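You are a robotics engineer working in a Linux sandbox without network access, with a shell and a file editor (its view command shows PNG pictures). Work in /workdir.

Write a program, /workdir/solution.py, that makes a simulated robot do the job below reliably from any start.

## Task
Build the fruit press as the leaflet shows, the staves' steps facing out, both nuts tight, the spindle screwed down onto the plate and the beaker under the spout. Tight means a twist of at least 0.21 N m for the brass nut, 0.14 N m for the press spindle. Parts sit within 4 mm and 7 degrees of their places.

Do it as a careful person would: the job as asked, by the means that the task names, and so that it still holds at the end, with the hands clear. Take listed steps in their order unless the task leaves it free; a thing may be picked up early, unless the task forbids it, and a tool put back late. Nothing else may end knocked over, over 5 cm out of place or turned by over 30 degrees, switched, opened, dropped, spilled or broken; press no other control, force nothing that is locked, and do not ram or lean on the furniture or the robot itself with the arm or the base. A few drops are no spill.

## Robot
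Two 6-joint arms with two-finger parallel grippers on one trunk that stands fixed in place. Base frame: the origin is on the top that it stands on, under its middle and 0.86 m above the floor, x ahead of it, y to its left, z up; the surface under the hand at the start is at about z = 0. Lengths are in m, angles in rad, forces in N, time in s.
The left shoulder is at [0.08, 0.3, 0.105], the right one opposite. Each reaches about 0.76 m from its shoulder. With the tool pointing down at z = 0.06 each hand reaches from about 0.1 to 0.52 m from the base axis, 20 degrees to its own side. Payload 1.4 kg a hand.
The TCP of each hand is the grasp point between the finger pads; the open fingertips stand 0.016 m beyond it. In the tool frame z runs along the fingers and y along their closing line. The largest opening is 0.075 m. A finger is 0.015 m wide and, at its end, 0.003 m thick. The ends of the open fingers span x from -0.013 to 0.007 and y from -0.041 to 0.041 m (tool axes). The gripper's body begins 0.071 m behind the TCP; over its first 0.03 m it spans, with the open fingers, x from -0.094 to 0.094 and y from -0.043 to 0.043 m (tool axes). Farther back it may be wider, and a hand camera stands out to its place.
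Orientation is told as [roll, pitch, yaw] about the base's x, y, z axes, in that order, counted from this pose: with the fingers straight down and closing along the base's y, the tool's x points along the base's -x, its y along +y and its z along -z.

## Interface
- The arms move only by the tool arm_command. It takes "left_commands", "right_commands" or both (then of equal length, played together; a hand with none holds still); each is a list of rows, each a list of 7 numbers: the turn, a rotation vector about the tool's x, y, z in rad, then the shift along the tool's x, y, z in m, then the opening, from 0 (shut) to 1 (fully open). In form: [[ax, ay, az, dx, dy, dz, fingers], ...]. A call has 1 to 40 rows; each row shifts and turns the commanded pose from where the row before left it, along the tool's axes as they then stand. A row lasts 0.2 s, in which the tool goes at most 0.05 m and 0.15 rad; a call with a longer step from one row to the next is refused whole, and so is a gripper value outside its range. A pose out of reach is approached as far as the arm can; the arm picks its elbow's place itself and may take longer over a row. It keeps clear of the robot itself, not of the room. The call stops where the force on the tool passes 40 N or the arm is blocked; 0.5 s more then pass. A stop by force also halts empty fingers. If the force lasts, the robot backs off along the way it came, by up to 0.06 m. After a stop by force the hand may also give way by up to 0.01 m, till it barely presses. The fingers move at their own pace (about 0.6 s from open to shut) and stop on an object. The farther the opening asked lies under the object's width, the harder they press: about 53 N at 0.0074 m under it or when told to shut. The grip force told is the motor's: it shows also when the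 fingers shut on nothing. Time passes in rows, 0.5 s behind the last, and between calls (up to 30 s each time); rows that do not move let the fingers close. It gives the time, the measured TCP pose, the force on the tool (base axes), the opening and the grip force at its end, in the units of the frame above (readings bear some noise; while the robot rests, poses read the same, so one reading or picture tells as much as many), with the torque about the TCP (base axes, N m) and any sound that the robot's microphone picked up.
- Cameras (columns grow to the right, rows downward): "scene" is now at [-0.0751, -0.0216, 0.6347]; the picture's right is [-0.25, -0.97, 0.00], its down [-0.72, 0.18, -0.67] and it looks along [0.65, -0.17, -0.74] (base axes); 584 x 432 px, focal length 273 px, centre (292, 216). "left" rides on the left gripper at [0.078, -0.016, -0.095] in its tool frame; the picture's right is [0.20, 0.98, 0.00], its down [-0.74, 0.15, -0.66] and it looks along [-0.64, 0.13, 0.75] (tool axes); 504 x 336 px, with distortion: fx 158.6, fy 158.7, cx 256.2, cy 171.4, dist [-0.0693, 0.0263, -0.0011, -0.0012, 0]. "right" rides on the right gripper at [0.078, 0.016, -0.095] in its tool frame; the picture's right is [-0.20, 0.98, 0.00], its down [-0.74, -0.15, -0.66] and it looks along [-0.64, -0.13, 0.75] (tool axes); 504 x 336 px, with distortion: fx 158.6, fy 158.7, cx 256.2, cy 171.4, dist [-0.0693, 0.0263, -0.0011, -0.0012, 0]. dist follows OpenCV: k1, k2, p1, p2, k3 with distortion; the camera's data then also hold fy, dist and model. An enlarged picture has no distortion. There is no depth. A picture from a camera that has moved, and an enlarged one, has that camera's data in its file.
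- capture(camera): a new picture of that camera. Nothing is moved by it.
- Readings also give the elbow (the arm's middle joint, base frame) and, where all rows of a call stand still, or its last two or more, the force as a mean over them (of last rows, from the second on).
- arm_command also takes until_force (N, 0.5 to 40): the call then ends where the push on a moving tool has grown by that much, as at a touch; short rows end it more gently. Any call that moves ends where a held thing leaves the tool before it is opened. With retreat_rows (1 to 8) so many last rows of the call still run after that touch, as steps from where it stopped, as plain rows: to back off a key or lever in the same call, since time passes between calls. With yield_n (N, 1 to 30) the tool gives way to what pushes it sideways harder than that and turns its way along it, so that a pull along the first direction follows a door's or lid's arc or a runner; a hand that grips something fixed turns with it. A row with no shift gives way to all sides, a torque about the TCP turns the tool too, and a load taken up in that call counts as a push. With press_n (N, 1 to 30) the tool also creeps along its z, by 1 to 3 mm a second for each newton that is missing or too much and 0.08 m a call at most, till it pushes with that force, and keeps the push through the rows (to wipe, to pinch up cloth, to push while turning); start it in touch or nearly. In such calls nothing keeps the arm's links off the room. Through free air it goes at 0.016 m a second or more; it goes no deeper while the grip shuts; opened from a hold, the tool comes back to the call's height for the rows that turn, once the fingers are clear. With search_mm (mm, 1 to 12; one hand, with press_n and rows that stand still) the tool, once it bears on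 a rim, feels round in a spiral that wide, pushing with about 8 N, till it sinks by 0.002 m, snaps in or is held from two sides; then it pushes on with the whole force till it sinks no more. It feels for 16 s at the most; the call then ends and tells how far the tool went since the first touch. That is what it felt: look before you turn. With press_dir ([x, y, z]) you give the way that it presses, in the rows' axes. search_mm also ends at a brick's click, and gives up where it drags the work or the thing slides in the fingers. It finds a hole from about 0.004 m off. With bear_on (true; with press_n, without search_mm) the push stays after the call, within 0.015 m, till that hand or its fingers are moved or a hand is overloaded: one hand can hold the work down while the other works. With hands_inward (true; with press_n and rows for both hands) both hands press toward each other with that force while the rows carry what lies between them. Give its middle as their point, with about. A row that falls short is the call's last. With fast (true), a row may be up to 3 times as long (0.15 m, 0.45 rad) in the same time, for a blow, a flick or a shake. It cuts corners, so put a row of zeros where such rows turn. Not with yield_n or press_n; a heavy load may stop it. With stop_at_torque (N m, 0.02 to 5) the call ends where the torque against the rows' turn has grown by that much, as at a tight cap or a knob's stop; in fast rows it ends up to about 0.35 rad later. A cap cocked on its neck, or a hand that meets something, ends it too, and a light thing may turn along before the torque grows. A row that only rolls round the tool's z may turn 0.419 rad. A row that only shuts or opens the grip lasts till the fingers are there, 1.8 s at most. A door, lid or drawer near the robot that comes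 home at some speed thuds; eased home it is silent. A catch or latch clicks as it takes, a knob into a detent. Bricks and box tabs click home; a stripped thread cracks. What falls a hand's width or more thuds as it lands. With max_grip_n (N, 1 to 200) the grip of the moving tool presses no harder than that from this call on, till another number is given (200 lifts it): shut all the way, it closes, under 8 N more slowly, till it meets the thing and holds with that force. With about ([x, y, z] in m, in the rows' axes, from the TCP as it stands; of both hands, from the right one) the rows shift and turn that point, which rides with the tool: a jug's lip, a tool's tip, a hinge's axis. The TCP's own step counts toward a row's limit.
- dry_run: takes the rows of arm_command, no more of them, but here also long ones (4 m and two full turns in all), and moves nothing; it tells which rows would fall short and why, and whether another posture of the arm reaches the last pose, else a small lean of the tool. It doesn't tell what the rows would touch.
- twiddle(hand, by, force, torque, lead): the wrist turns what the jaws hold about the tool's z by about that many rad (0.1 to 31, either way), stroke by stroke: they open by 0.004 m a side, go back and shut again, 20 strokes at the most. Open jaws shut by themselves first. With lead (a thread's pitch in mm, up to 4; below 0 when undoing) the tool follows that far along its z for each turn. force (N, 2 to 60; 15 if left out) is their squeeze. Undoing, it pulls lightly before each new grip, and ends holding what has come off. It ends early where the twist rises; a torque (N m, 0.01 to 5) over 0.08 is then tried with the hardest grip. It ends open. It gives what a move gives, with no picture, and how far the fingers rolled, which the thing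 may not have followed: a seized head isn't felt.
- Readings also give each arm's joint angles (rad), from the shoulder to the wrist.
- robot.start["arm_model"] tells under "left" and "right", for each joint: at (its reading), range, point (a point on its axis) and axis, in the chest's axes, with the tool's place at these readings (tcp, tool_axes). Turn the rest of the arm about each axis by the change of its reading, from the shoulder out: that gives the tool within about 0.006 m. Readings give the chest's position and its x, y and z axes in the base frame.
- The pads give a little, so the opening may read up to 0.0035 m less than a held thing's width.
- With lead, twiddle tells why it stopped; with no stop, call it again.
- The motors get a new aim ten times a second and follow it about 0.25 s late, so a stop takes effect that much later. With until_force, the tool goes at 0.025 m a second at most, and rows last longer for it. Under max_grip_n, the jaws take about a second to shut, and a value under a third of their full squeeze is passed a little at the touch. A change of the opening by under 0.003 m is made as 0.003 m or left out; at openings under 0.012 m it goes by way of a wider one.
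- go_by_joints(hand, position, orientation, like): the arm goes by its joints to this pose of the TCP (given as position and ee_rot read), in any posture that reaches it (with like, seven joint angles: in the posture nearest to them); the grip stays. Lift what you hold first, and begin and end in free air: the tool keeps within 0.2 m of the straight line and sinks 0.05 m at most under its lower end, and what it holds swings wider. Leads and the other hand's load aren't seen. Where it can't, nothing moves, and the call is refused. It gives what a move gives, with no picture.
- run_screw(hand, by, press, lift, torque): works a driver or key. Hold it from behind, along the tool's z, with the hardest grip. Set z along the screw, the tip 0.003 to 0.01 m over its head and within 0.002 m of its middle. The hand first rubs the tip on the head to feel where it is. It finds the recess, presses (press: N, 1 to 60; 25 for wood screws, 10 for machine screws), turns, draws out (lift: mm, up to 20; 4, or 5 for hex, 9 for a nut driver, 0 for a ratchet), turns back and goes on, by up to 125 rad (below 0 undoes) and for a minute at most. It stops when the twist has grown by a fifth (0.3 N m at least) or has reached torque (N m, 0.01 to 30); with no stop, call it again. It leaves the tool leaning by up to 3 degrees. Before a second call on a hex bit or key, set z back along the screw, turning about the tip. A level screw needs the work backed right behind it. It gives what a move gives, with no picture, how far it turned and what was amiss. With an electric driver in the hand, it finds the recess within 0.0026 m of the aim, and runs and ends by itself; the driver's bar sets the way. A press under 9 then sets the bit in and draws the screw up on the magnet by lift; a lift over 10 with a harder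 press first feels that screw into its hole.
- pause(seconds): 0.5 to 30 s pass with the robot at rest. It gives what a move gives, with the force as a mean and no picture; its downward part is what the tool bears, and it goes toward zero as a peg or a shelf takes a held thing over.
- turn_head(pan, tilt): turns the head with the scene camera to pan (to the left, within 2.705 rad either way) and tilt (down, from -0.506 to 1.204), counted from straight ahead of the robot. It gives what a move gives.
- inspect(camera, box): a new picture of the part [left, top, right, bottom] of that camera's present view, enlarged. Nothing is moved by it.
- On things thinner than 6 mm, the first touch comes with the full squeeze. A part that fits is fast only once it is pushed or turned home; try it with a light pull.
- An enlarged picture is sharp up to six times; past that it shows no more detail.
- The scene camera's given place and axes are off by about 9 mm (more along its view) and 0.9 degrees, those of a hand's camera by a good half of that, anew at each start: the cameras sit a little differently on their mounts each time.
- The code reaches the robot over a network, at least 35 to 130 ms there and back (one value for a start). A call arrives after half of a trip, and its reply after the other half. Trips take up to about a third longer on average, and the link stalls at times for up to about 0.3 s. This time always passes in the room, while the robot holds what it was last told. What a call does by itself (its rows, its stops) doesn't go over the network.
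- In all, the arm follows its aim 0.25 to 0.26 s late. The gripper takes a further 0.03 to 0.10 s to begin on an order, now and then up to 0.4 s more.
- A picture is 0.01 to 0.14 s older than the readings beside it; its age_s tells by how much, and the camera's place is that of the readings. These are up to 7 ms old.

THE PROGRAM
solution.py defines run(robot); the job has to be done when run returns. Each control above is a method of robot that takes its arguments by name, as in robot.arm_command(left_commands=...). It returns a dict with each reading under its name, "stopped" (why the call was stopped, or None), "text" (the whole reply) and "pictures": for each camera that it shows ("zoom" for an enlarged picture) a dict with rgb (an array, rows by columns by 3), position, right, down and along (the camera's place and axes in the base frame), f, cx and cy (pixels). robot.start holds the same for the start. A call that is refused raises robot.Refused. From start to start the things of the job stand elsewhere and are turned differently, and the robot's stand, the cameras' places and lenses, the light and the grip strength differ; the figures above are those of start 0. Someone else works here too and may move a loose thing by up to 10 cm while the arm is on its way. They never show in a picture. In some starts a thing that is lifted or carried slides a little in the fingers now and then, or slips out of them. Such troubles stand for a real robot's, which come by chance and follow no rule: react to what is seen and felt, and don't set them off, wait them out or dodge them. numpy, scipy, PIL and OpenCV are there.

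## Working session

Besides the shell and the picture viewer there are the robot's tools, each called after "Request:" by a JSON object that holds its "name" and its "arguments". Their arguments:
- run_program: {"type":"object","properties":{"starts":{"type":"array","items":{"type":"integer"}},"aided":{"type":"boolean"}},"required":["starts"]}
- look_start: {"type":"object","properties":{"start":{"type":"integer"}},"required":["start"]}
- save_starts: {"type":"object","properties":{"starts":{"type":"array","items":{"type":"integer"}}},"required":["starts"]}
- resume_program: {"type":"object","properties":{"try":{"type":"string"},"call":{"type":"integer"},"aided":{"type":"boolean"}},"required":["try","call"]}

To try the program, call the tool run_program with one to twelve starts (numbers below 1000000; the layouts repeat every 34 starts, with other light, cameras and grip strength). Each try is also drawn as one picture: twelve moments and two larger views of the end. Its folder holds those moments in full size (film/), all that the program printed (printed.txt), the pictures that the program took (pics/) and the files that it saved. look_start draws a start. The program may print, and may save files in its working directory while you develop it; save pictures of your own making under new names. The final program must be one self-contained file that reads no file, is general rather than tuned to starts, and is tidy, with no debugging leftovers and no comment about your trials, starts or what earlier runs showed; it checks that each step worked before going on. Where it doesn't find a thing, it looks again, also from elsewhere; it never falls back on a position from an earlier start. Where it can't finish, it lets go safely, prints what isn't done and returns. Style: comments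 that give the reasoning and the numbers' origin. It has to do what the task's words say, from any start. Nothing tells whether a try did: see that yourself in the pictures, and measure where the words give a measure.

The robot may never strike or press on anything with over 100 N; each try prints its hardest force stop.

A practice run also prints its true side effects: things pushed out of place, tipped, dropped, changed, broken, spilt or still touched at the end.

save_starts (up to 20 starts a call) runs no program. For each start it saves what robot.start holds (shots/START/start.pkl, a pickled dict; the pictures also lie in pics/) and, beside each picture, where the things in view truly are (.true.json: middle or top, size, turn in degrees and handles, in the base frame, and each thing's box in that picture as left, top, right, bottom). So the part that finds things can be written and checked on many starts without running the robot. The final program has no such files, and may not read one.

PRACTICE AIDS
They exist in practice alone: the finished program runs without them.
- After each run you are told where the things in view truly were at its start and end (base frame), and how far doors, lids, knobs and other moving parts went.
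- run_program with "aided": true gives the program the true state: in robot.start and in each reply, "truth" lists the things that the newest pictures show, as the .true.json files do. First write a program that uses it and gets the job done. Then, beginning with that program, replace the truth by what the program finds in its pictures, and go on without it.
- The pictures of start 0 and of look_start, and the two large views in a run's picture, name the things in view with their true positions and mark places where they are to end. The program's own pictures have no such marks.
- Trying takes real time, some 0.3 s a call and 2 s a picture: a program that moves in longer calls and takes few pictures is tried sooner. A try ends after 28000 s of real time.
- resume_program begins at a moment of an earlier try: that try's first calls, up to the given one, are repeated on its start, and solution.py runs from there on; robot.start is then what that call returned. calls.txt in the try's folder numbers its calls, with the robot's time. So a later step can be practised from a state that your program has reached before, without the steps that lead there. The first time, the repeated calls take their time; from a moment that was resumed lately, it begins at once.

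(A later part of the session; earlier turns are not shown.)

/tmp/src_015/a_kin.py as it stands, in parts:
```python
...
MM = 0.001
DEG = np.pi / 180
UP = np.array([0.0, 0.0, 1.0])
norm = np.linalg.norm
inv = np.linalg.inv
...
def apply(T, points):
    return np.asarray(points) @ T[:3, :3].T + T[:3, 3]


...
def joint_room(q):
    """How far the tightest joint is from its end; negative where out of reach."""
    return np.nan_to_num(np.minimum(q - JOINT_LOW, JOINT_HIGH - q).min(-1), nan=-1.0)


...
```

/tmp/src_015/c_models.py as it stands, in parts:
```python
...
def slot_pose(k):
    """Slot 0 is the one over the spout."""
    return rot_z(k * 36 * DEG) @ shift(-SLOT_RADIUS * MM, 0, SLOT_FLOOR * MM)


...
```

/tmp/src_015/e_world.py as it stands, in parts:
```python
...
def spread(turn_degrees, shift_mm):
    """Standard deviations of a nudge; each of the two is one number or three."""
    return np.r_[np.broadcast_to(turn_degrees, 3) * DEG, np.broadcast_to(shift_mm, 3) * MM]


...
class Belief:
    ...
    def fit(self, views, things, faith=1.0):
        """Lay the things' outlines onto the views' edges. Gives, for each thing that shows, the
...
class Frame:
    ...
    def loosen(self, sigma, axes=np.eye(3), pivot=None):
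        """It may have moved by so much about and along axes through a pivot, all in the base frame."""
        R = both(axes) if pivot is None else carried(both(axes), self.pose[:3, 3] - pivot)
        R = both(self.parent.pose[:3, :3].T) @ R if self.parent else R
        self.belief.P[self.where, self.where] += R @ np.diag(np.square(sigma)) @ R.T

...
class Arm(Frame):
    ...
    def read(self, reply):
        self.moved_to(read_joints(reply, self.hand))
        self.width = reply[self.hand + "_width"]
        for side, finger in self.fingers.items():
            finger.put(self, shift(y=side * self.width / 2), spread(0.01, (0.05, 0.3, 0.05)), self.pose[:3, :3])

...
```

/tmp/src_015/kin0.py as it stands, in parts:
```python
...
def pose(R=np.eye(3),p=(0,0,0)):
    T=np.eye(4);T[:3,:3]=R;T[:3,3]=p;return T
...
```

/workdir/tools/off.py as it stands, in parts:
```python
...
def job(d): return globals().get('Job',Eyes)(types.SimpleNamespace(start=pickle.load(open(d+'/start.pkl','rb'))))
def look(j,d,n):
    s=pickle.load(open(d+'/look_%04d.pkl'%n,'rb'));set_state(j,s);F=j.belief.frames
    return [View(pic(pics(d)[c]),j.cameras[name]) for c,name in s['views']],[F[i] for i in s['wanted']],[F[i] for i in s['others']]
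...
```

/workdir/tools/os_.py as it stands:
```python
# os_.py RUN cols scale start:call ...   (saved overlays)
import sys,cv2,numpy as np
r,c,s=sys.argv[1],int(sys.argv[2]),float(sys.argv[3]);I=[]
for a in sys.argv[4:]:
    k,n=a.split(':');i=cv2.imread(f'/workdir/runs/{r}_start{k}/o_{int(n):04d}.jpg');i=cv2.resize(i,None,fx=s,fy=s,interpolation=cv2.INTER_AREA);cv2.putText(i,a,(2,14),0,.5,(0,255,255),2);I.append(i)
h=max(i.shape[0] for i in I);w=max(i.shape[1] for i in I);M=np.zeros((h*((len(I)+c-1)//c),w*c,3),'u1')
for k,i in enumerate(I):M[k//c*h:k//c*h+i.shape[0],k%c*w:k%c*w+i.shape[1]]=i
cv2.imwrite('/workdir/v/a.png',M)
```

```bash
cd /workdir; cat > /tmp/a4.py <<'E'
exec(open('/workdir/tools/off.py').read())
import glob
for d in sorted(glob.glob('/workdir/runs/015_*')):
    S=np.loadtxt(d+'/sends.txt'); r=joint_room(S[:,15:21])
    print(d[-7:],len(S),[(int(s[0]),round(x,3)) for s,x in zip(S,r) if x<0.008][:12])
E
python /tmp/a4.py | sed 's/np.float64//g'; grep -n "hoop" runs/015_start3/log.txt | grep -E "PLAN|SEAT|JOINT" | cut -c1-150; sed -n '/def skin/,/^$/p' src/b_shape.py
```

```text
start11 932 []
start12 1421 []
start15 569 []
start16 1062 []
start17 596 []
start18 1054 []
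start19 774 []
_start2 1425 []
_start3 689 []
start35 984 []
871:764 776/1120/99 PLAN hoop 10 right score 0.68 home w 8 tilt 35 [ -0. -69.   8.]
901:783 794/1140/100 PLAN hoop 10 right score 0.75 home w 8 tilt 35 [  0.3 -69.5   3.9]
904:786 800/1150/100 JOINT 1 hoop [ -0.8  -0.1 179.6  -2.1   1.4  37. ] pinch [  0.4 -69.2   3.8]
910:790 802/1154/101 JOINT 0.2 hoop [  0.4  -0.5 179.7  -0.2   0.4  23.5] pinch [  0.4 -69.3   3.8]
945:812 837/1235/101 JOINT 0.6 hoop [ -1.6   3.6 179.7   0.8  -0.2   8.1] pinch [  0.3 -69.3   3.8]
963:824 854/1281/102 JOINT 0.6 hoop [ -2.5   4.8 179.8   1.7  -1.3   5.7] pinch [  0.4 -69.4   3.9]
985:844 868/1305/104 JOINT 1 hoop [ -2.7   5.  179.7   1.4  -0.6   5.7] pinch [-0.7 69.5  6.5]
1008:861 896/1385/105 JOINT 0.6 hoop [ -3.9   4.5 179.9   0.6  -0.8   5.6] pinch [-0.5 69.7  6.4]
1031:878 925/1469/106 JOINT 0.6 hoop [  -4.1    3.5 -179.9    0.2    0.1    4.9] pinch [-0.4 69.7  6.4]
1054:895 954/1565/107 JOINT 0.6 hoop [ -4.7   3.2 180.   -0.    0.    4.9] pinch [-0.3 69.9  6.8]
1070:911 965/1584/108 JOINT 1 hoop [ -2.5   0.1 179.3   1.5  -2.9   2.4] pinch [  0.4 -68.6   7.6]
1088:922 979/1622/109 JOINT 0.6 hoop [ -3.4   2.7 179.6   0.4  -1.3   4. ] pinch [  0.4 -68.5   7.4]
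1104:939 990/1640/111 JOINT 1 hoop [ -2.7   0.8 179.4   1.2  -2.9   2.7] pinch [ 0.  69.4  8.5]
1126:955 1015/1713/112 JOINT 0.6 hoop [ -3.4   2.  179.4   0.3  -1.7   3.4] pinch [-0.  69.4  8.5]
1149:972 1027/1749/113 JOINT 0.6 hoop [ -3.6   1.9 178.9  -0.4  -1.3   3.2] pinch [-0.  69.6  8.5]
1172:989 1056/1827/114 JOINT 0.6 hoop [ -3.9   3.  179.   -0.5  -0.1   4.2] pinch [ 0.  69.5  8.6]
1198:1011 1070/1850/115 JOINT 1 hoop [ -2.3   0.3 179.2   1.1  -2.4   2.3] pinch [-0.  68.2  9.6]
1221:1028 1098/1910/116 JOINT 0.6 hoop [ -3.3   2.1 179.3   0.6  -0.7   3.4] pinch [-0.1 68.2  9.6]
1244:1045 1127/1977/117 JOINT 0.6 hoop [ -3.7   2.5 179.2  -0.1  -0.3   3.8] pinch [-0.2 68.3  9.6]
1267:1062 1155/2053/118 JOINT 0.6 hoop [ -3.9   2.4 179.1  -0.2  -0.3   3.9] pinch [-0.2 68.3  9.9]
1272:1067 1158/2062/119 SEAT hoop [ -2.5   0.3 179.3   1.   -2.3   2.3]
    def skin(self):
        """Balls (x, y, z, radius) that stand for its surface while it is carried."""
        thin = self.edges[abs(self.edges[:, 6]) < 8 * MM][::3]
        corners = np.concatenate([solid.corners for solid in self.solids])
        return np.r_[np.c_[thin[:, :3], abs(thin[:, 6])], np.pad(corners, ((0, 0), (0, 1)))]
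```

```bash
cd /workdir; sed -n 911,970p runs/015_start3/log.txt | grep -E "sink<|JOINT|SINK|let_go" | cut -d' ' -f1,3- | sed -E 's/  +/ /g; s/sink<[a-z_]*//; s/ w .*//' | cut -c1-150; for s in 2 11 16 12 15 17 18 19 35; do echo "== $s"; grep -E "(PLAN|SEAT|JOINT).*hoop" runs/015_start$s/log.txt | cut -d' ' -f1,3- | sed -E 's/  +/ /g' | grep -v "JOINT 0.2" | sed -n '2p;4,8p;$p' | uniq | cut -c1-100; done
```

```text
796 r  5 at [ -0.5 -0.8 150.4] lead [ 0.6 -1.2 -0.3 2.5 1.6 3.9] F [1.1, 1.0, 0.6] M [-0.05, 0.04, -0.02]
796 SINK [-8.2 2. 0. ] behind 1.2
797 r  4 at [ 1.3 0.2 147.4] lead [-0.4 0.4 -0.2 1.2 1.3 -7.1] F [-1.7, 1.4, 3.7] M [-0.16, -0.11, -0.08]
798 r  1 at [ 1. -0.2 147.5] lead [-0.1 0. -0.3 1.3 2. 2.4] F [-1.5, -2.5, -2.5] M [0.1, 0.0, 0.04]
798 SINK [-15.7 4. 0. ] behind 12.7
799 r  16 at [ 1.6 -0.2 146.5] lead [-0.4 0.9 -0.4 0.1 2.5 -7. ] F [-1.0, -0.2, 0.5] M [-0.08, -0.09, -0.02]
800 r  1 at [ 1.5 -0.3 146.6] lead [ 0. 0.4 -0.4 0.3 2.4 0.9] F [-0.6, -1.6, -2.5] M [0.06, -0.04, 0.05]
800 SINK [-11.3 4. 5. ] behind 10.4
801 r  16 at [ 1.4 -0.7 145.8] lead [-0.5 1.1 -0.2 -0.4 3. -7.4] F [-0.8, -0.7, 1.1] M [-0.11, -0.15, 0.01]
802 r  1 at [ 1.3 -0.7 146.1] lead [-0.3 0.9 -0.2 -0.3 2.9 -0.7] F [-1.0, -2.3, -2.6] M [0.03, -0.01, 0.04]
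802 SINK [-9.9 4. 5. ] behind 9.1
803 r  16 at [ 1. -0. 145.5] lead [-0.6 1.3 -0.1 -0.8 2.7 -8.5] F [-0.3, -0.8, 1.8] M [-0.13, -0.11, 0.1]
804 r  1 at [ 0.4 0.2 146. ] lead [-0.5 1.2 -0.2 -0.1 2.4 -2.2] F [-0.6, -2.3, -1.8] M [-0.02, -0.04, 0.06]
804 SINK [-8.8 4. 5. ] behind 8.2
805 r  16 at [ 0.8 0.4 144.7] lead [-0.5 1.5 -0.2 -0.8 2.3 -8.9] F [0.4, -1.1, 1.8] M [-0.08, -0.14, 0.11]
806 r  1 at [ 0.8 0.3 145. ] lead [-0.4 1.4 -0.2 -0.8 2.3 -3.6] F [-0.9, -0.9, -1.7] M [0.02, -0.12, 0.07]
806 SINK [-8.4 4. 5. ] behind 7.1
807 r  15 at [ 0.9 0.4 144.4] lead [-0.6 1.6 -0.1 -1.8 2.5 -9.8] F [-0.8, -1.0, 2.3] M [-0.11, -0.18, 0.1]
808 r  1 at [ 0.9 0.4 144.5] lead [-0.4 1.4 -0.1 -2. 2.7 -4.8] F [-1.8, -3.5, -1.2] M [0.08, -0.09, 0.13]
808 SINK [-7. 4. 5.] behind 6.4
809 r  15 at [ 0.6 0.7 144.1] lead [ -0.6 1.7 0.1 -2.3 2. -10.7] F [0.0, -1.6, 1.7] M [-0.07, -0.16, 0.07]
810 r  1 at [ 0.5 0.9 144.3] lead [-0.5 1.6 0. -2.2 1.9 -6. ] F [0.4, -2.7, -1.4] M [0.01, -0.14, 0.11]
810 SINK [-6.5 4. 5. ] behind 6.1
812 JOINT 0.6 hoop [ -1.6 3.6 179.7 0.8 -0.2 8.1] pinch [ 0.3 -69.3 3.8]
813 r  2 at [ 0.3 0.9 145.6] lead [ -0.5 1.6 0.1 -2.7 1.9 -12.6] F [-0.3, -0.4, 3.5] M [-0.03, -0.13, 0.06]
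814 r  1 at [ 0.2 0.8 145.5] lead [-0.5 1.6 0.1 -2.6 2. -6.9] F [-0.6, -1.8, 1.3] M [-0.01, -0.12, 0.06]
814 SINK [-6.8 4. 0. ] behind 6.8
815 r  15 at [ 0.7 0.7 144.2] lead [ -0.8 2. 0.1 -3.1 1.6 -12. ] F [-0.4, -0.6, 1.3] M [-0.04, -0.17, 0.08]
816 r  1 at [ 0.7 0.7 144.4] lead [-0.8 1.9 0. -2.9 1.4 -8.3] F [-0.4, -1.8, -0.2] M [0.02, -0.1, 0.11]
816 SINK [-6.7 4. 5. ] behind 5.4
817 r  15 at [ 0.9 0.4 143.7] lead [ -1. 2.2 0. -3.6 1.3 -12.6] F [-0.9, -0.7, 1.4] M [-0.06, -0.21, 0.11]
818 r  1 at [ 0.6 0.8 143.8] lead [-1. 2.2 -0.1 -3.3 1. -9.5] F [-0.7, -0.6, 0.6] M [-0.02, -0.17, 0.05]
818 SINK [-5.2 4. 5. ] behind 4.5
819 r  15 at [ 0.9 0.8 143.6] lead [ -1. 2.4 -0.1 -4. 0.7 -13.4] F [-0.2, -1.1, 3.0] M [-0.07, -0.16, 0.05]
820 r  1 at [ 0.9 0.8 143.7] lead [ -1. 2.4 -0. -4. 0.8 -10.6] F [-0.6, -1.3, 1.6] M [-0.05, -0.19, 0.06]
820 SINK [-4.3 4. 5. ] behind 4.1
821 r  2 at [ 0.7 0.9 143.7] lead [ -1. 2.4 -0. -4.5 0.3 -14.5] F [-0.3, 0.9, 2.3] M [-0.08, -0.12, 0.06]
821 SINK [-4. 4. 0.] behind 4.0
822 r  1 at [ 1.3 1.5 142.4] lead [ -1.2 2.6 -0. -5.6 -0.7 -17. ] F [-1.1, 0.4, 5.8] M [-0.04, -0.26, 0.03]
822 SINK [-4. 4. 0.] behind 2.7
824 JOINT 0.6 hoop [ -2.5 4.8 179.8 1.7 -1.3 5.7] pinch [ 0.4 -69.4 3.9]
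828 r let_go<finish 2 at [-70.6 -0.7 139.6] lead [-0.5 0.7 -0. -2.4 -0.4 -4.7] F [0.5, 1.3, 0.8] M [0.05, -0.01, 0.01]
== 2
1160 PLAN hoop 10 right score 0.89 home w 8 tilt 30 [ -0.6 -68.3 8. ]
1186 JOINT 0.6 hoop [ -0.2 2.2 179.8 0.6 -1.1 4.1] pinch [ -0.1 -68.1 7.9]
1209 JOINT 1 hoop [ -0.5 2.2 179.3 0.2 -1. 4.4] pinch [-0.4 68.5 7.5]
1226 JOINT 0.6 hoop [ -1.1 3.6 179.7 0.6 -0.9 3.4] pinch [-0.3 68.6 7.4]
1241 JOINT 0.6 hoop [ -1.5 2.3 179.6 0.4 -1.2 2.2] pinch [-0.3 68.8 7.3]
1246 JOINT 0.6 hoop [ -1.9 1.3 179.4 -0.3 -1.4 1.3] pinch [-0.3 69.2 7.7]
1250 SEAT hoop [ -0.1 0. 179. -0. -1.1 -0.8]
== 11
752 PLAN hoop 10 left score 0.97 home w 7 tilt 30 [ 0.2 -69.6 6.9]
781 JOINT 0.6 hoop [ -1.2 4.3 -178.8 1.2 -2.1 7.5] pinch [ 0.2 -69.8 7. ]
787 JOINT 0.6 hoop [ -1.6 5.3 -178.4 1. -2.2 6.9] pinch [ 0.2 -70. 7.5]
807 JOINT 1 hoop [ -1.4 5.4 -178.1 0.8 -2.1 6.9] pinch [ 0.2 69.3 6.7]
814 JOINT 0.6 hoop [ -1.2 3.5 -178.6 0.9 -1.9 4.9] pinch [ 0.2 69.5 6.6]
817 JOINT 0.6 hoop [ -0.9 2.3 -178.4 0.9 -1.1 2.3] pinch [ 0.2 69.7 6.7]
828 SEAT hoop [ -0.4 -0. -178.5 0.9 -3. 0.2]
== 16
649 PLAN hoop 10 right score 0.88 home w 7 tilt 45 [ 0.1 -69.7 7. ]
674 JOINT 0.6 hoop [ -1.4 3.3 179.3 0.7 -0.6 6.2] pinch [ 0.1 -70.1 7. ]
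680 JOINT 0.6 hoop [ -1.8 3.8 179.4 1. -1. 5.3] pinch [ 0. -70.3 7. ]
701 JOINT 1 hoop [ -2.3 3.2 179. 0.6 -0.5 5.1] pinch [-0.5 69.6 8.1]
718 JOINT 0.6 hoop [ -2.1 3.8 178.7 1.4 -0.3 4.3] pinch [-0.4 69.9 8. ]
734 JOINT 0.6 hoop [ -2.7 2.1 178.7 0.6 -0.7 2.9] pinch [-0.3 70.2 7.9]
753 SEAT hoop [ -1.5 -0.3 178.4 0.8 -2.7 1.4]
== 12
1474 PLAN hoop 10 left score 0.99 home w 7 tilt 36 [ 0.2 69.1 8.4]
1498 JOINT 0.6 hoop [ 0.3 0.3 179.7 -0. -0.8 0.1] pinch [ 0.1 69.4 8.4]
1503 SEAT hoop [ 0.2 -0.3 -179.9 0.1 -0.5 -0. ]
== 15
727 PLAN hoop 10 left score 0.87 home w 7 tilt 35 [ -0.1 -69.7 7.5]
752 JOINT 0.6 hoop [ 0.8 1.2 0. -0.8 0.1 1. ] pinch [ -0. -69.4 7.9]
757 SEAT hoop [-0.3 0.2 -0.4 -1.5 0.8 0.1]
== 17
835 PLAN hoop 10 left score 0.98 home w 8 tilt 30 [ -0.1 -69.1 7.3]
850 JOINT 0.6 hoop [ -0.2 1.4 179.9 -0.8 -1.6 1.3] pinch [ 0.1 -67.9 7. ]
857 SEAT hoop [ -0.1 -0.2 179.9 -0.5 -2.8 -0.1]
== 18
626 PLAN hoop 10 left score 0.79 home w 7 tilt 40 [ -0.2 -71. 7.7]
659 JOINT 0.6 hoop [ 1.5 1.8 -0.1 -0.7 0.1 5.4] pinch [ -0.2 -70.3 8.1]
676 JOINT 0.6 hoop [ 2.1 2.2 -0.3 -0.6 -0. 2.6] pinch [ -0.1 -70.4 8. ]
689 JOINT 0.6 hoop [ 2.4 1.2 -0.4 -0.2 -0.3 2.1] pinch [ -0. -71. 8.5]
694 SEAT hoop [ 0.8 1.9 -0.4 -1.1 0.3 1.7]
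== 19
680 PLAN hoop 10 left score 0.87 home w 7 tilt 40 [ -0.2 -69.8 9. ]
711 JOINT 0.6 hoop [ 0.5 1.2 -0.2 -0.3 0.1 1. ] pinch [ -0.2 -69.3 9.2]
716 SEAT hoop [ 0.4 1.1 -0.4 -0.2 0.4 0.7]
== 35
772 PLAN hoop 10 left score 0.99 home w 7 tilt 35 [ 0.4 69.3 7.9]
803 JOINT 0.6 hoop [ 0.6 2. 179.6 -0. -1. 4.8] pinch [ 0.3 69.3 8.1]
814 JOINT 0.6 hoop [ 0.8 1.9 179.5 -0.2 -1.2 1.5] pinch [ 0.2 69.3 8.4]
818 SEAT hoop [ 0.1 -0.5 179.7 -0.6 -3. 0.1]
```

```bash
cd /workdir; grep -E "^(89[0-9]|90[0-9]|91[0-9]|92[0-9]) .* look" runs/015_start3/log.txt | cut -c1-170; python tools/os_.py 015 1 1.0 3:895 3:911 3:922
```

```text
895 954/1565/106 look slr  stand 0.68/1365 hoop 0.77/601 | 0.66 0.70 0.64 0.41 0.40 0.44 0.58 0.68 0.72 0.48 0.57 0.86 [ 0.1  0.2  0.3 -1.  -0.4 -0.3] [ 0.1  1.7  0.3 -0.
900 958/1574/107 look slr  stand 0.71/1425 hoop 0.81/643 | 0.70 0.67 0.66 0.13 0.16 0.57 0.65 0.78 0.38 0.14 [-0.1 -0.1  0.   1.1 -0.6  0.3] [-1.7  3.3 -0.1  3.9  0.8 -2.
904 961/1578/108 look sr  hoop 0.82/406 | 0.76 0.90 0.74 0.73 0.13 0.22 0.39 0.21 0.79 0.63 0.55 0.68 0.75 [-0.  -0.2 -0.1  0.4 -0.5  0. ]
907 963/1580/108 look r  hoop 0.83/228 | 0.80 0.86 0.61 1.00 0.73 0.66 0.15 0.38 0.64 0.65 0.32 0.17 [-0.  -0.1 -0.1  0.5 -0.3 -0. ]
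911 965/1584/108 look lr  stand 0.67/696 hoop 0.82/307 | 0.61 0.83 0.70 0.69 0.74 0.15 0.23 0.65 0.56 0.56 0.37 0.12 [-0.1  0.1  0.  -0.4 -0.4 -0.5] [-0.2  0.  -0.6 -0.  
922 979/1622/109 look l  stand 0.67/408 hoop 0.79/119 | 0.27 0.89 0.72 0.66 0.83 0.60 0.37 0.33 0.52 0.78 0.66 0.26 [-0.   0.  -0.1  0.3 -0.4 -0.1] [-0.3 -0.1  0.1  0.8 -
927 982/1629/109 look slr  stand 0.71/1425 hoop 0.83/526 | 0.56 0.91 0.65 0.68 0.14 0.32 0.43 0.18 0.80 0.40 0.50 0.71 [-0.  -0.1  0.1  0.6  0.   0.5] [-0.6  1.9 -0.2  2.
```

View /workdir/v/a.png

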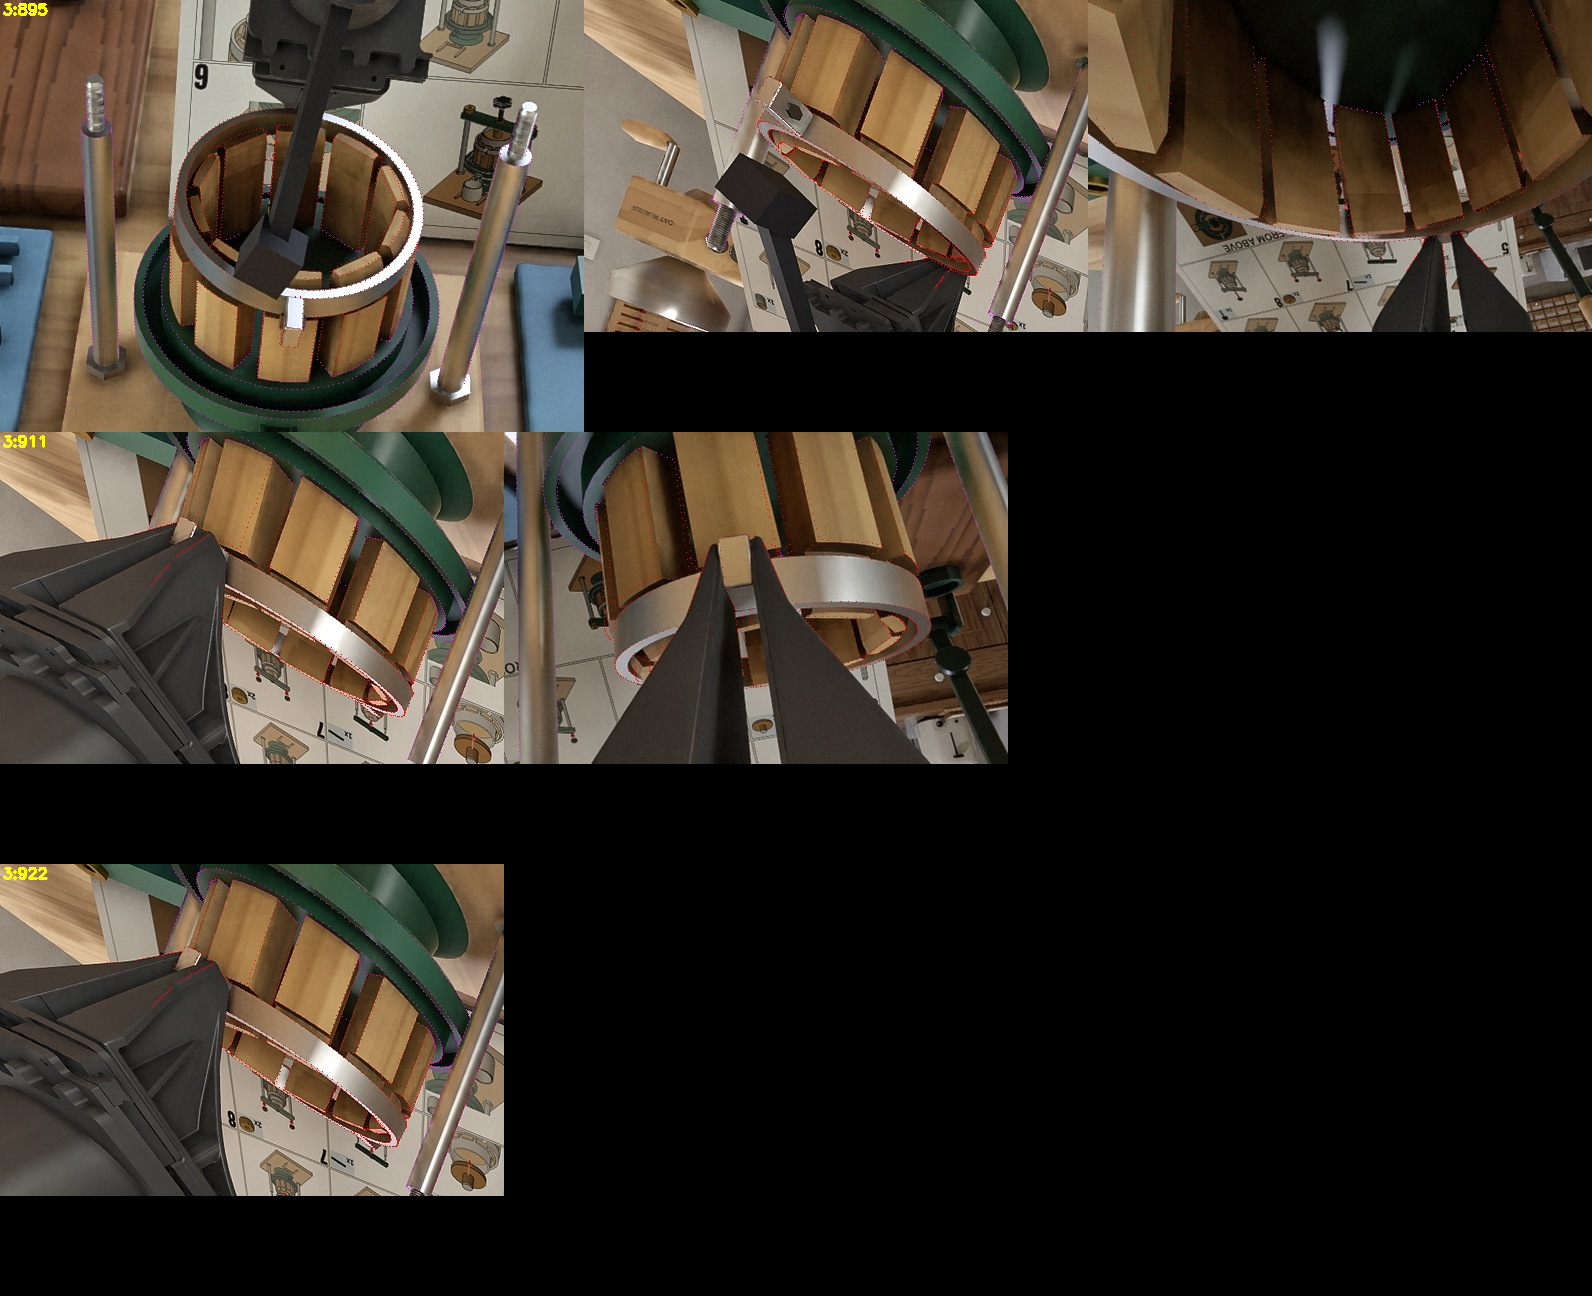

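```bash
cd /workdir; sed -n '/^def job/,$p' tools/off.py | head -40; cat > /tmp/a5.py <<'E'
exec(open('/workdir/tools/off.py').read())
import glob
np.set_printoptions(precision=1,suppress=True,linewidth=200)
for s,ns in ((3,(786,790,812,895,900,927,1067)),):
  d=f'/workdir/runs/015_start{s}'; j=job(d)
  for n in ns:
    r=look(j,d,n); V=r[0] if isinstance(r,tuple) else r
    for t in j.staves: t.loosen(spread((2.5,2.5,.5),(.3,.3,1.5)),pivot=t.pose[:3,3]+.008*UP)
    j.belief.fit(V,[j.stand,j.hoop],.3)
    for t in j.staves: j.belief.fit(V,[t],.05)
    f=j.belief.fit(V,[j.stand,j.hoop,*j.staves]); H=inv(j.stand.pose)@j.hoop.pose
    print(n,len(V),'hoop',H[:3,3]*1e3-[0,0,137.5],H[:2,2]/DEG)
    o=[]
    for k in range(10):
        t=[t for t in j.staves if np.allclose(j.seats[t],slot_pose(k))][0]; T=inv(slot_pose(k))@t.value
        c=apply(inv(j.hoop.pose)@t.pose,np.array([(-.1,11.9,75),(-1.3,0,75),(-.1,-11.9,75)])*MM)
        o.append([*(apply(T,[0,0,.075])*1e3*[-1,1,1]-[0,0,75]),53.2-norm(c[:,:2],axis=1).max()*1e3,f.get(t,(0,))[0]])
    print(np.array(o).T)
E
OMP_NUM_THREADS=1 timeout 300 python /tmp/a5.py
```

```text
def job(d): return globals().get('Job',Eyes)(types.SimpleNamespace(start=pickle.load(open(d+'/start.pkl','rb'))))
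def look(j,d,n):
    s=pickle.load(open(d+'/look_%04d.pkl'%n,'rb'));set_state(j,s);F=j.belief.frames
    return [View(pic(pics(d)[c]),j.cameras[name]) for c,name in s['views']],[F[i] for i in s['wanted']],[F[i] for i in s['others']]
def looks(d): return [int(f[-8:-4]) for f in sorted(glob.glob(d+'/look_*.pkl'))]
@functools.lru_cache(50)
def pics(d):
    C=[int(l.split()[0]) for l in open(d+'/calls.txt') if 'inspect' in l or 'capture' in l]
    F=sorted([f for f in glob.glob(d+'/pics/*.png') if '/000_' not in f],key=lambda f:int(f.split('/')[-1].split('_')[0]))
    return dict(zip(C[::-1],F[::-1]))
786 2 hoop [-1.6 -2.1 37.1] [ 0.1 -0.8]
[[-0.1  0.3  0.  -0.4 -0.2 -0.2  0.3  0.2  0.6 -0.1]
 [-0.1 -0.  -0.3 -0.  -0.2  0.3 -0.1  0.4  0.3  0.1]
 [-0.2 -0.2 -0.   0.2  0.3 -0.4  0.   0.1 -0.1 -0.3]
 [ 2.2  2.5  2.5  1.9  0.1 -1.1 -2.1 -1.9 -1.5  0.4]
 [ 0.7  0.7  0.7  0.7  0.7  0.8  0.8  0.7  0.7  0.7]]
790 2 hoop [-0.4 -0.2 23.5] [0.6 0.4]
[[-0.1  0.3 -0.1  0.8  7.5  1.2  0.1  0.3  0.4 -0.2]
 [-0.1  0.   2.  -4.3 -2.   0.3 -0.3  0.1  0.4  0.1]
 [-0.3 -0.3  0.7  0.7  4.8 -0.8 -0.1 -0.1 -0.2 -0.3]
 [ 1.   0.9  0.8 -1.3 -7.2 -1.  -0.1 -0.   0.1  0.9]
 [ 0.7  0.7  0.9  0.3  0.6  0.9  0.8  0.8  0.8  0.7]]
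812 2 hoop [0.1 1.  8.2] [-3.5 -1.5]
[[ 0.1  0.1 -0.1 -2.   0.1  0.1  0.5  0.3  0.5  0. ]
 [ 0.2  0.3 -0.5 -0.6 -0.3  0.3  0.1 -0.2  0.3  0.2]
 [-0.2 -0.2  0.   0.2 -0.4 -0.2 -0.1  0.  -0.2 -0.3]
 [ 0.4  0.3 -0.1  1.7 -0.2  0.3  0.6  1.1  1.   1.4]
 [ 0.7  0.8  0.7  0.5  0.7  0.7  0.8  0.8  0.9  0.8]]
895 3 hoop [-0.4 -0.2  5. ] [-3.2 -4.6]
[[ 0.3  1.5  0.6  0.7  0.5 -0.1  0.4  0.2  0.3 -0.2]
 [-0.6 -0.   0.1 -0.2 -0.3  0.4  0.5  0.4  0.6  0.2]
 [-0.3  0.7  0.  -0.1  0.1  0.3 -0.1  0.  -0.3 -0.3]
 [ 1.3  0.4  1.3  0.5 -0.2  0.  -0.6 -0.2 -0.2  0.7]
 [ 0.8  0.6  0.6  0.7  0.7  0.8  0.7  0.7  0.8  0.7]]
900 3 hoop [0.1 1.5 4.3] [-2.  -4.7]
[[-3.6 -2.7 -1.7 -0.6  0.1 -0.2  0.5  0.3  0.6 -1.3]
 [ 1.7  0.3 -1.5 -0.  -0.3  0.2  0.2  0.4  0.3  0.6]
 [ 0.2  0.   0.3  0.7  0.7  0.7  0.3  0.2 -0.  -0.1]
 [ 4.4  3.1  1.4  0.5 -0.1  0.5  0.6  1.2  0.9  2.6]
 [ 0.8  0.7  0.6  0.7  0.7  0.8  0.7  0.7  0.8  0.7]]
927 3 hoop [3.  1.1 2.8] [-0.8 -2.6]
[[-3.4 -2.7 -1.7  0.1 -0.3 -0.   0.2  0.2  0.3 -1.5]
 [ 1.5  0.3 -1.  -0.1 -0.3  0.4  0.1  0.2  0.2  0.4]
 [ 0.4  0.   0.1  0.   0.7  0.3  0.2  0.1 -0.1 -0.1]
 [ 1.2  0.5  0.6  0.2  2.4  3.4  2.8  1.4 -0.3  0.1]
 [ 0.8  0.8  0.7  0.6  0.6  0.8  0.8  0.7  0.8  0.8]]
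1067 3 hoop [2.2 1.  2.5] [-0.4 -2.6]
[[-3.3 -1.6 -0.8  0.7  0.2 -0.   0.2  0.2  0.2 -0.6]
 [ 1.   0.5 -1.  -0.4 -0.3  0.3  0.1  0.3  0.3  0.4]
 [ 0.2  0.   0.2 -0.1  0.5  0.5  0.4  0.2 -0.2 -0.1]
 [ 1.8 -0.   0.2 -0.2  1.5  2.7  2.2  1.3  0.  -0.2]
 [ 0.7  0.7  0.6  0.6  0.7  0.8  0.8  0.7  0.7  0.7]]
```

```bash
cd /workdir; f(){ echo "== $1"; awk -v a=$2 -v b=$3 '$1>=a && $1<=b' runs/015_start$1/log.txt | grep -v -E "miss|MARK" | cut -d' ' -f1,3- | sed -E 's/  +/ /g; s/ M \[.*//; s/\|[0-9. ]*//' | cut -c1-150; }; f 17 846 857; f 35 812 818; f 11 817 828; f 3 895 900
```

```text
== 17
846 l sink<_ 4 at [ 1. -0.6 149.7] lead [-0.2 -1. 0. 2.1 -1.4 -0. ] F [0.5, -0.6, 1.2]
846 SINK [-7.1 2. 0. ] behind 0.5
847 l sink<_ 4 at [ 3.6 -0.2 139.6] lead [ 0.1 -0.1 -0.2 -0.6 -0.7 -4.3] F [-0.1, -1.6, 2.0]
848 l sink<_ 1 at [ 3.6 -0.2 139.6] lead [ 0.1 -0.1 -0.2 -0.6 -0.7 -1.4] F [0.3, 0.7, 0.9]
848 SINK [-15.2 4. 0. ] behind 5.1
849 l sink<_ 15 at [ 2.3 0.8 138.4] lead [ 0.2 0.6 -0.4 -1.3 -1.2 -4. ] F [-0.4, -0.2, 1.5]
849 SINK [-4.5 4. 5. ] behind 3.2
850 look r stand 0.55/304 hoop 0.76/119 [ 0. 0.1 0.1 0.4 0.3 -0.3] [-0.2 -0.1 -0.2 -0.3 -1.2 0.2]
850 JOINT 0.6 hoop [ -0.2 1.4 179.9 -0.8 -1.6 1.3] pinch [ 0.1 -67.9 7. ]
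851 l slide<_ 1 at [ 1.5 -0.9 138.9] lead [ 0.2 0.6 -0.4 -2.8 0.1 -3.1] F [0.5, -0.7, 0.2]
852 l slide<_ 1 at [ 0.8 -0.8 139.2] lead [ 0.2 0.6 -0.3 -3.3 1.2 -2.4] F [0.8, -1.2, 0.4]
853 l let_go<finish 2 at [-68. -0.8 143.7] lead [ 0.2 0.4 -0.1 -2.6 1. -1.2] F [0.5, -1.1, 0.3]
854 l slide<_ 3 at [-70.9 1.4 172.7] lead [ 0.1 0.4 0.2 0.5 -0.5 0.8] F [-1.0, 0.5, -0.7]
857 look slr stand 0.63/1253 hoop 0.75/549 [ 0. 0. -0. 0. 0. 0.1] [ 0.2 1.6 0.1 2.2 -0.1 -1.6]
857 SEAT hoop [ -0.1 -0.2 179.9 -0.5 -2.8 -0.1]
== 35
812 l sink<_ 2 at [ 0.7 -0.3 138. ] lead [ 0.3 2.6 0.1 -8.6 1.4 -16.8] F [2.1, 0.5, 7.0]
812 SINK [-4.1 4. 0. ] behind 3.5
814 look sl stand 0.68/866 hoop 0.77/379 [ 0. 0.1 -0.1 -0.4 -0.1 -0.2] [ 0.1 0.6 -0.1 -0. 0. 0.5]
814 JOINT 0.6 hoop [ 0.8 1.9 179.5 -0.2 -1.2 1.5] pinch [ 0.2 69.3 8.4]
815 l let_go<finish 2 at [ 70.5 -1. 150.3] lead [ 0.2 1.4 -0. -3.6 0.7 -7.4] F [0.4, 0.3, 1.9]
816 l slide<_ 4 at [ 68.1 -1.6 178. ] lead [-0.1 0.7 0.1 -1.3 1. 1.6] F [-0.9, 2.0, -1.9]
818 look sl stand 0.69/920 hoop 0.76/458 [-0. -0.1 0. 0.8 -0.5 0.3] [ 1.1 2.1 0.2 2.3 -1.1 -1.1]
818 SEAT hoop [ 0.1 -0.5 179.7 -0.6 -3. 0.1]
== 11
817 look sl stand 0.69/866 hoop 0.78/461 [ 0.2 -0.1 -0. -0.1 0.4 -0.6] [ 0.4 1.6 0.2 -0.5 -0. 1.9]
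817 JOINT 0.6 hoop [ -0.9 2.3 -178.4 0.9 -1.1 2.3] pinch [ 0.2 69.7 6.7]
818 l sink<_ 2 at [ 2.3 0.3 137. ] lead [ 0.6 3. 0.3 -8.3 -1.8 -20.7] F [2.6, 0.8, 7.2]
818 SINK [-5.3 4. 0. ] behind 2.5
821 look slr stand 0.61/1182 hoop 0.70/545 [-0. 0. 0. 0.1 -0. -0.2] [ 0.3 1.5 -0.1 -0.2 0.4 1.5]
821 JOINT 0.6 hoop [ -0.7 1.4 -178.6 0.6 -1.8 1.3] pinch [ 0.2 69.9 7. ]
822 l slide<_ 1 at [ 1.8 0.6 138.9] lead [ 0.5 2.6 0.2 -9.4 -1.9 -17.5] F [1.6, 0.2, 5.6]
823 l slide<_ 1 at [ 1.5 0.2 138.9] lead [ 0.5 2.7 0.3 -11. -1.6 -16.7] F [2.6, 0.4, 5.4]
824 l let_go<finish 2 at [ 71.6 1.4 148.5] lead [ 0.2 1.1 0. -4.7 -1.1 -7.1] F [0.2, 0.3, 1.3]
825 l slide<_ 4 at [ 66.2 2. 180.7] lead [-0. 0.6 0. 0.3 -2.7 -3.1] F [-2.6, 0.9, -1.7]
828 look slr stand 0.64/1188 hoop 0.74/619 [ 0. -0. -0. 0. 0. 0.1] [ 0. 1.4 0.1 1.6 0.4 -1.1]
828 SEAT hoop [ -0.4 -0. -178.5 0.9 -3. 0.2]
== 3
895 look slr stand 0.68/1365 hoop 0.77/601 [ 0.1 0.2 0.3 -1. -0.4 -0.3] [ 0.1 1.7 0.3 -0.6 -0.2 1.7]
895 JOINT 0.6 hoop [ -4.7 3.2 180. -0. 0. 4.9] pinch [-0.3 69.9 6.8]
896 r let_go<finish 2 at [ 69.5 -0.6 153.9] lead [-0.4 1.3 -0.1 -2.1 1.9 -8.2] F [0.2, -0.1, 0.2]
897 r slide<_ 4 at [ 66.3 -2.7 187.5] lead [-0.1 0.6 -0.2 1.1 3.6 -4.4] F [-1.6, -1.4, -1.6]
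900 look slr stand 0.71/1425 hoop 0.81/643 [-0.1 -0.1 0. 1.1 -0.6 0.3] [-1.7 3.3 -0.1 3.9 0.8 -2. ]
```

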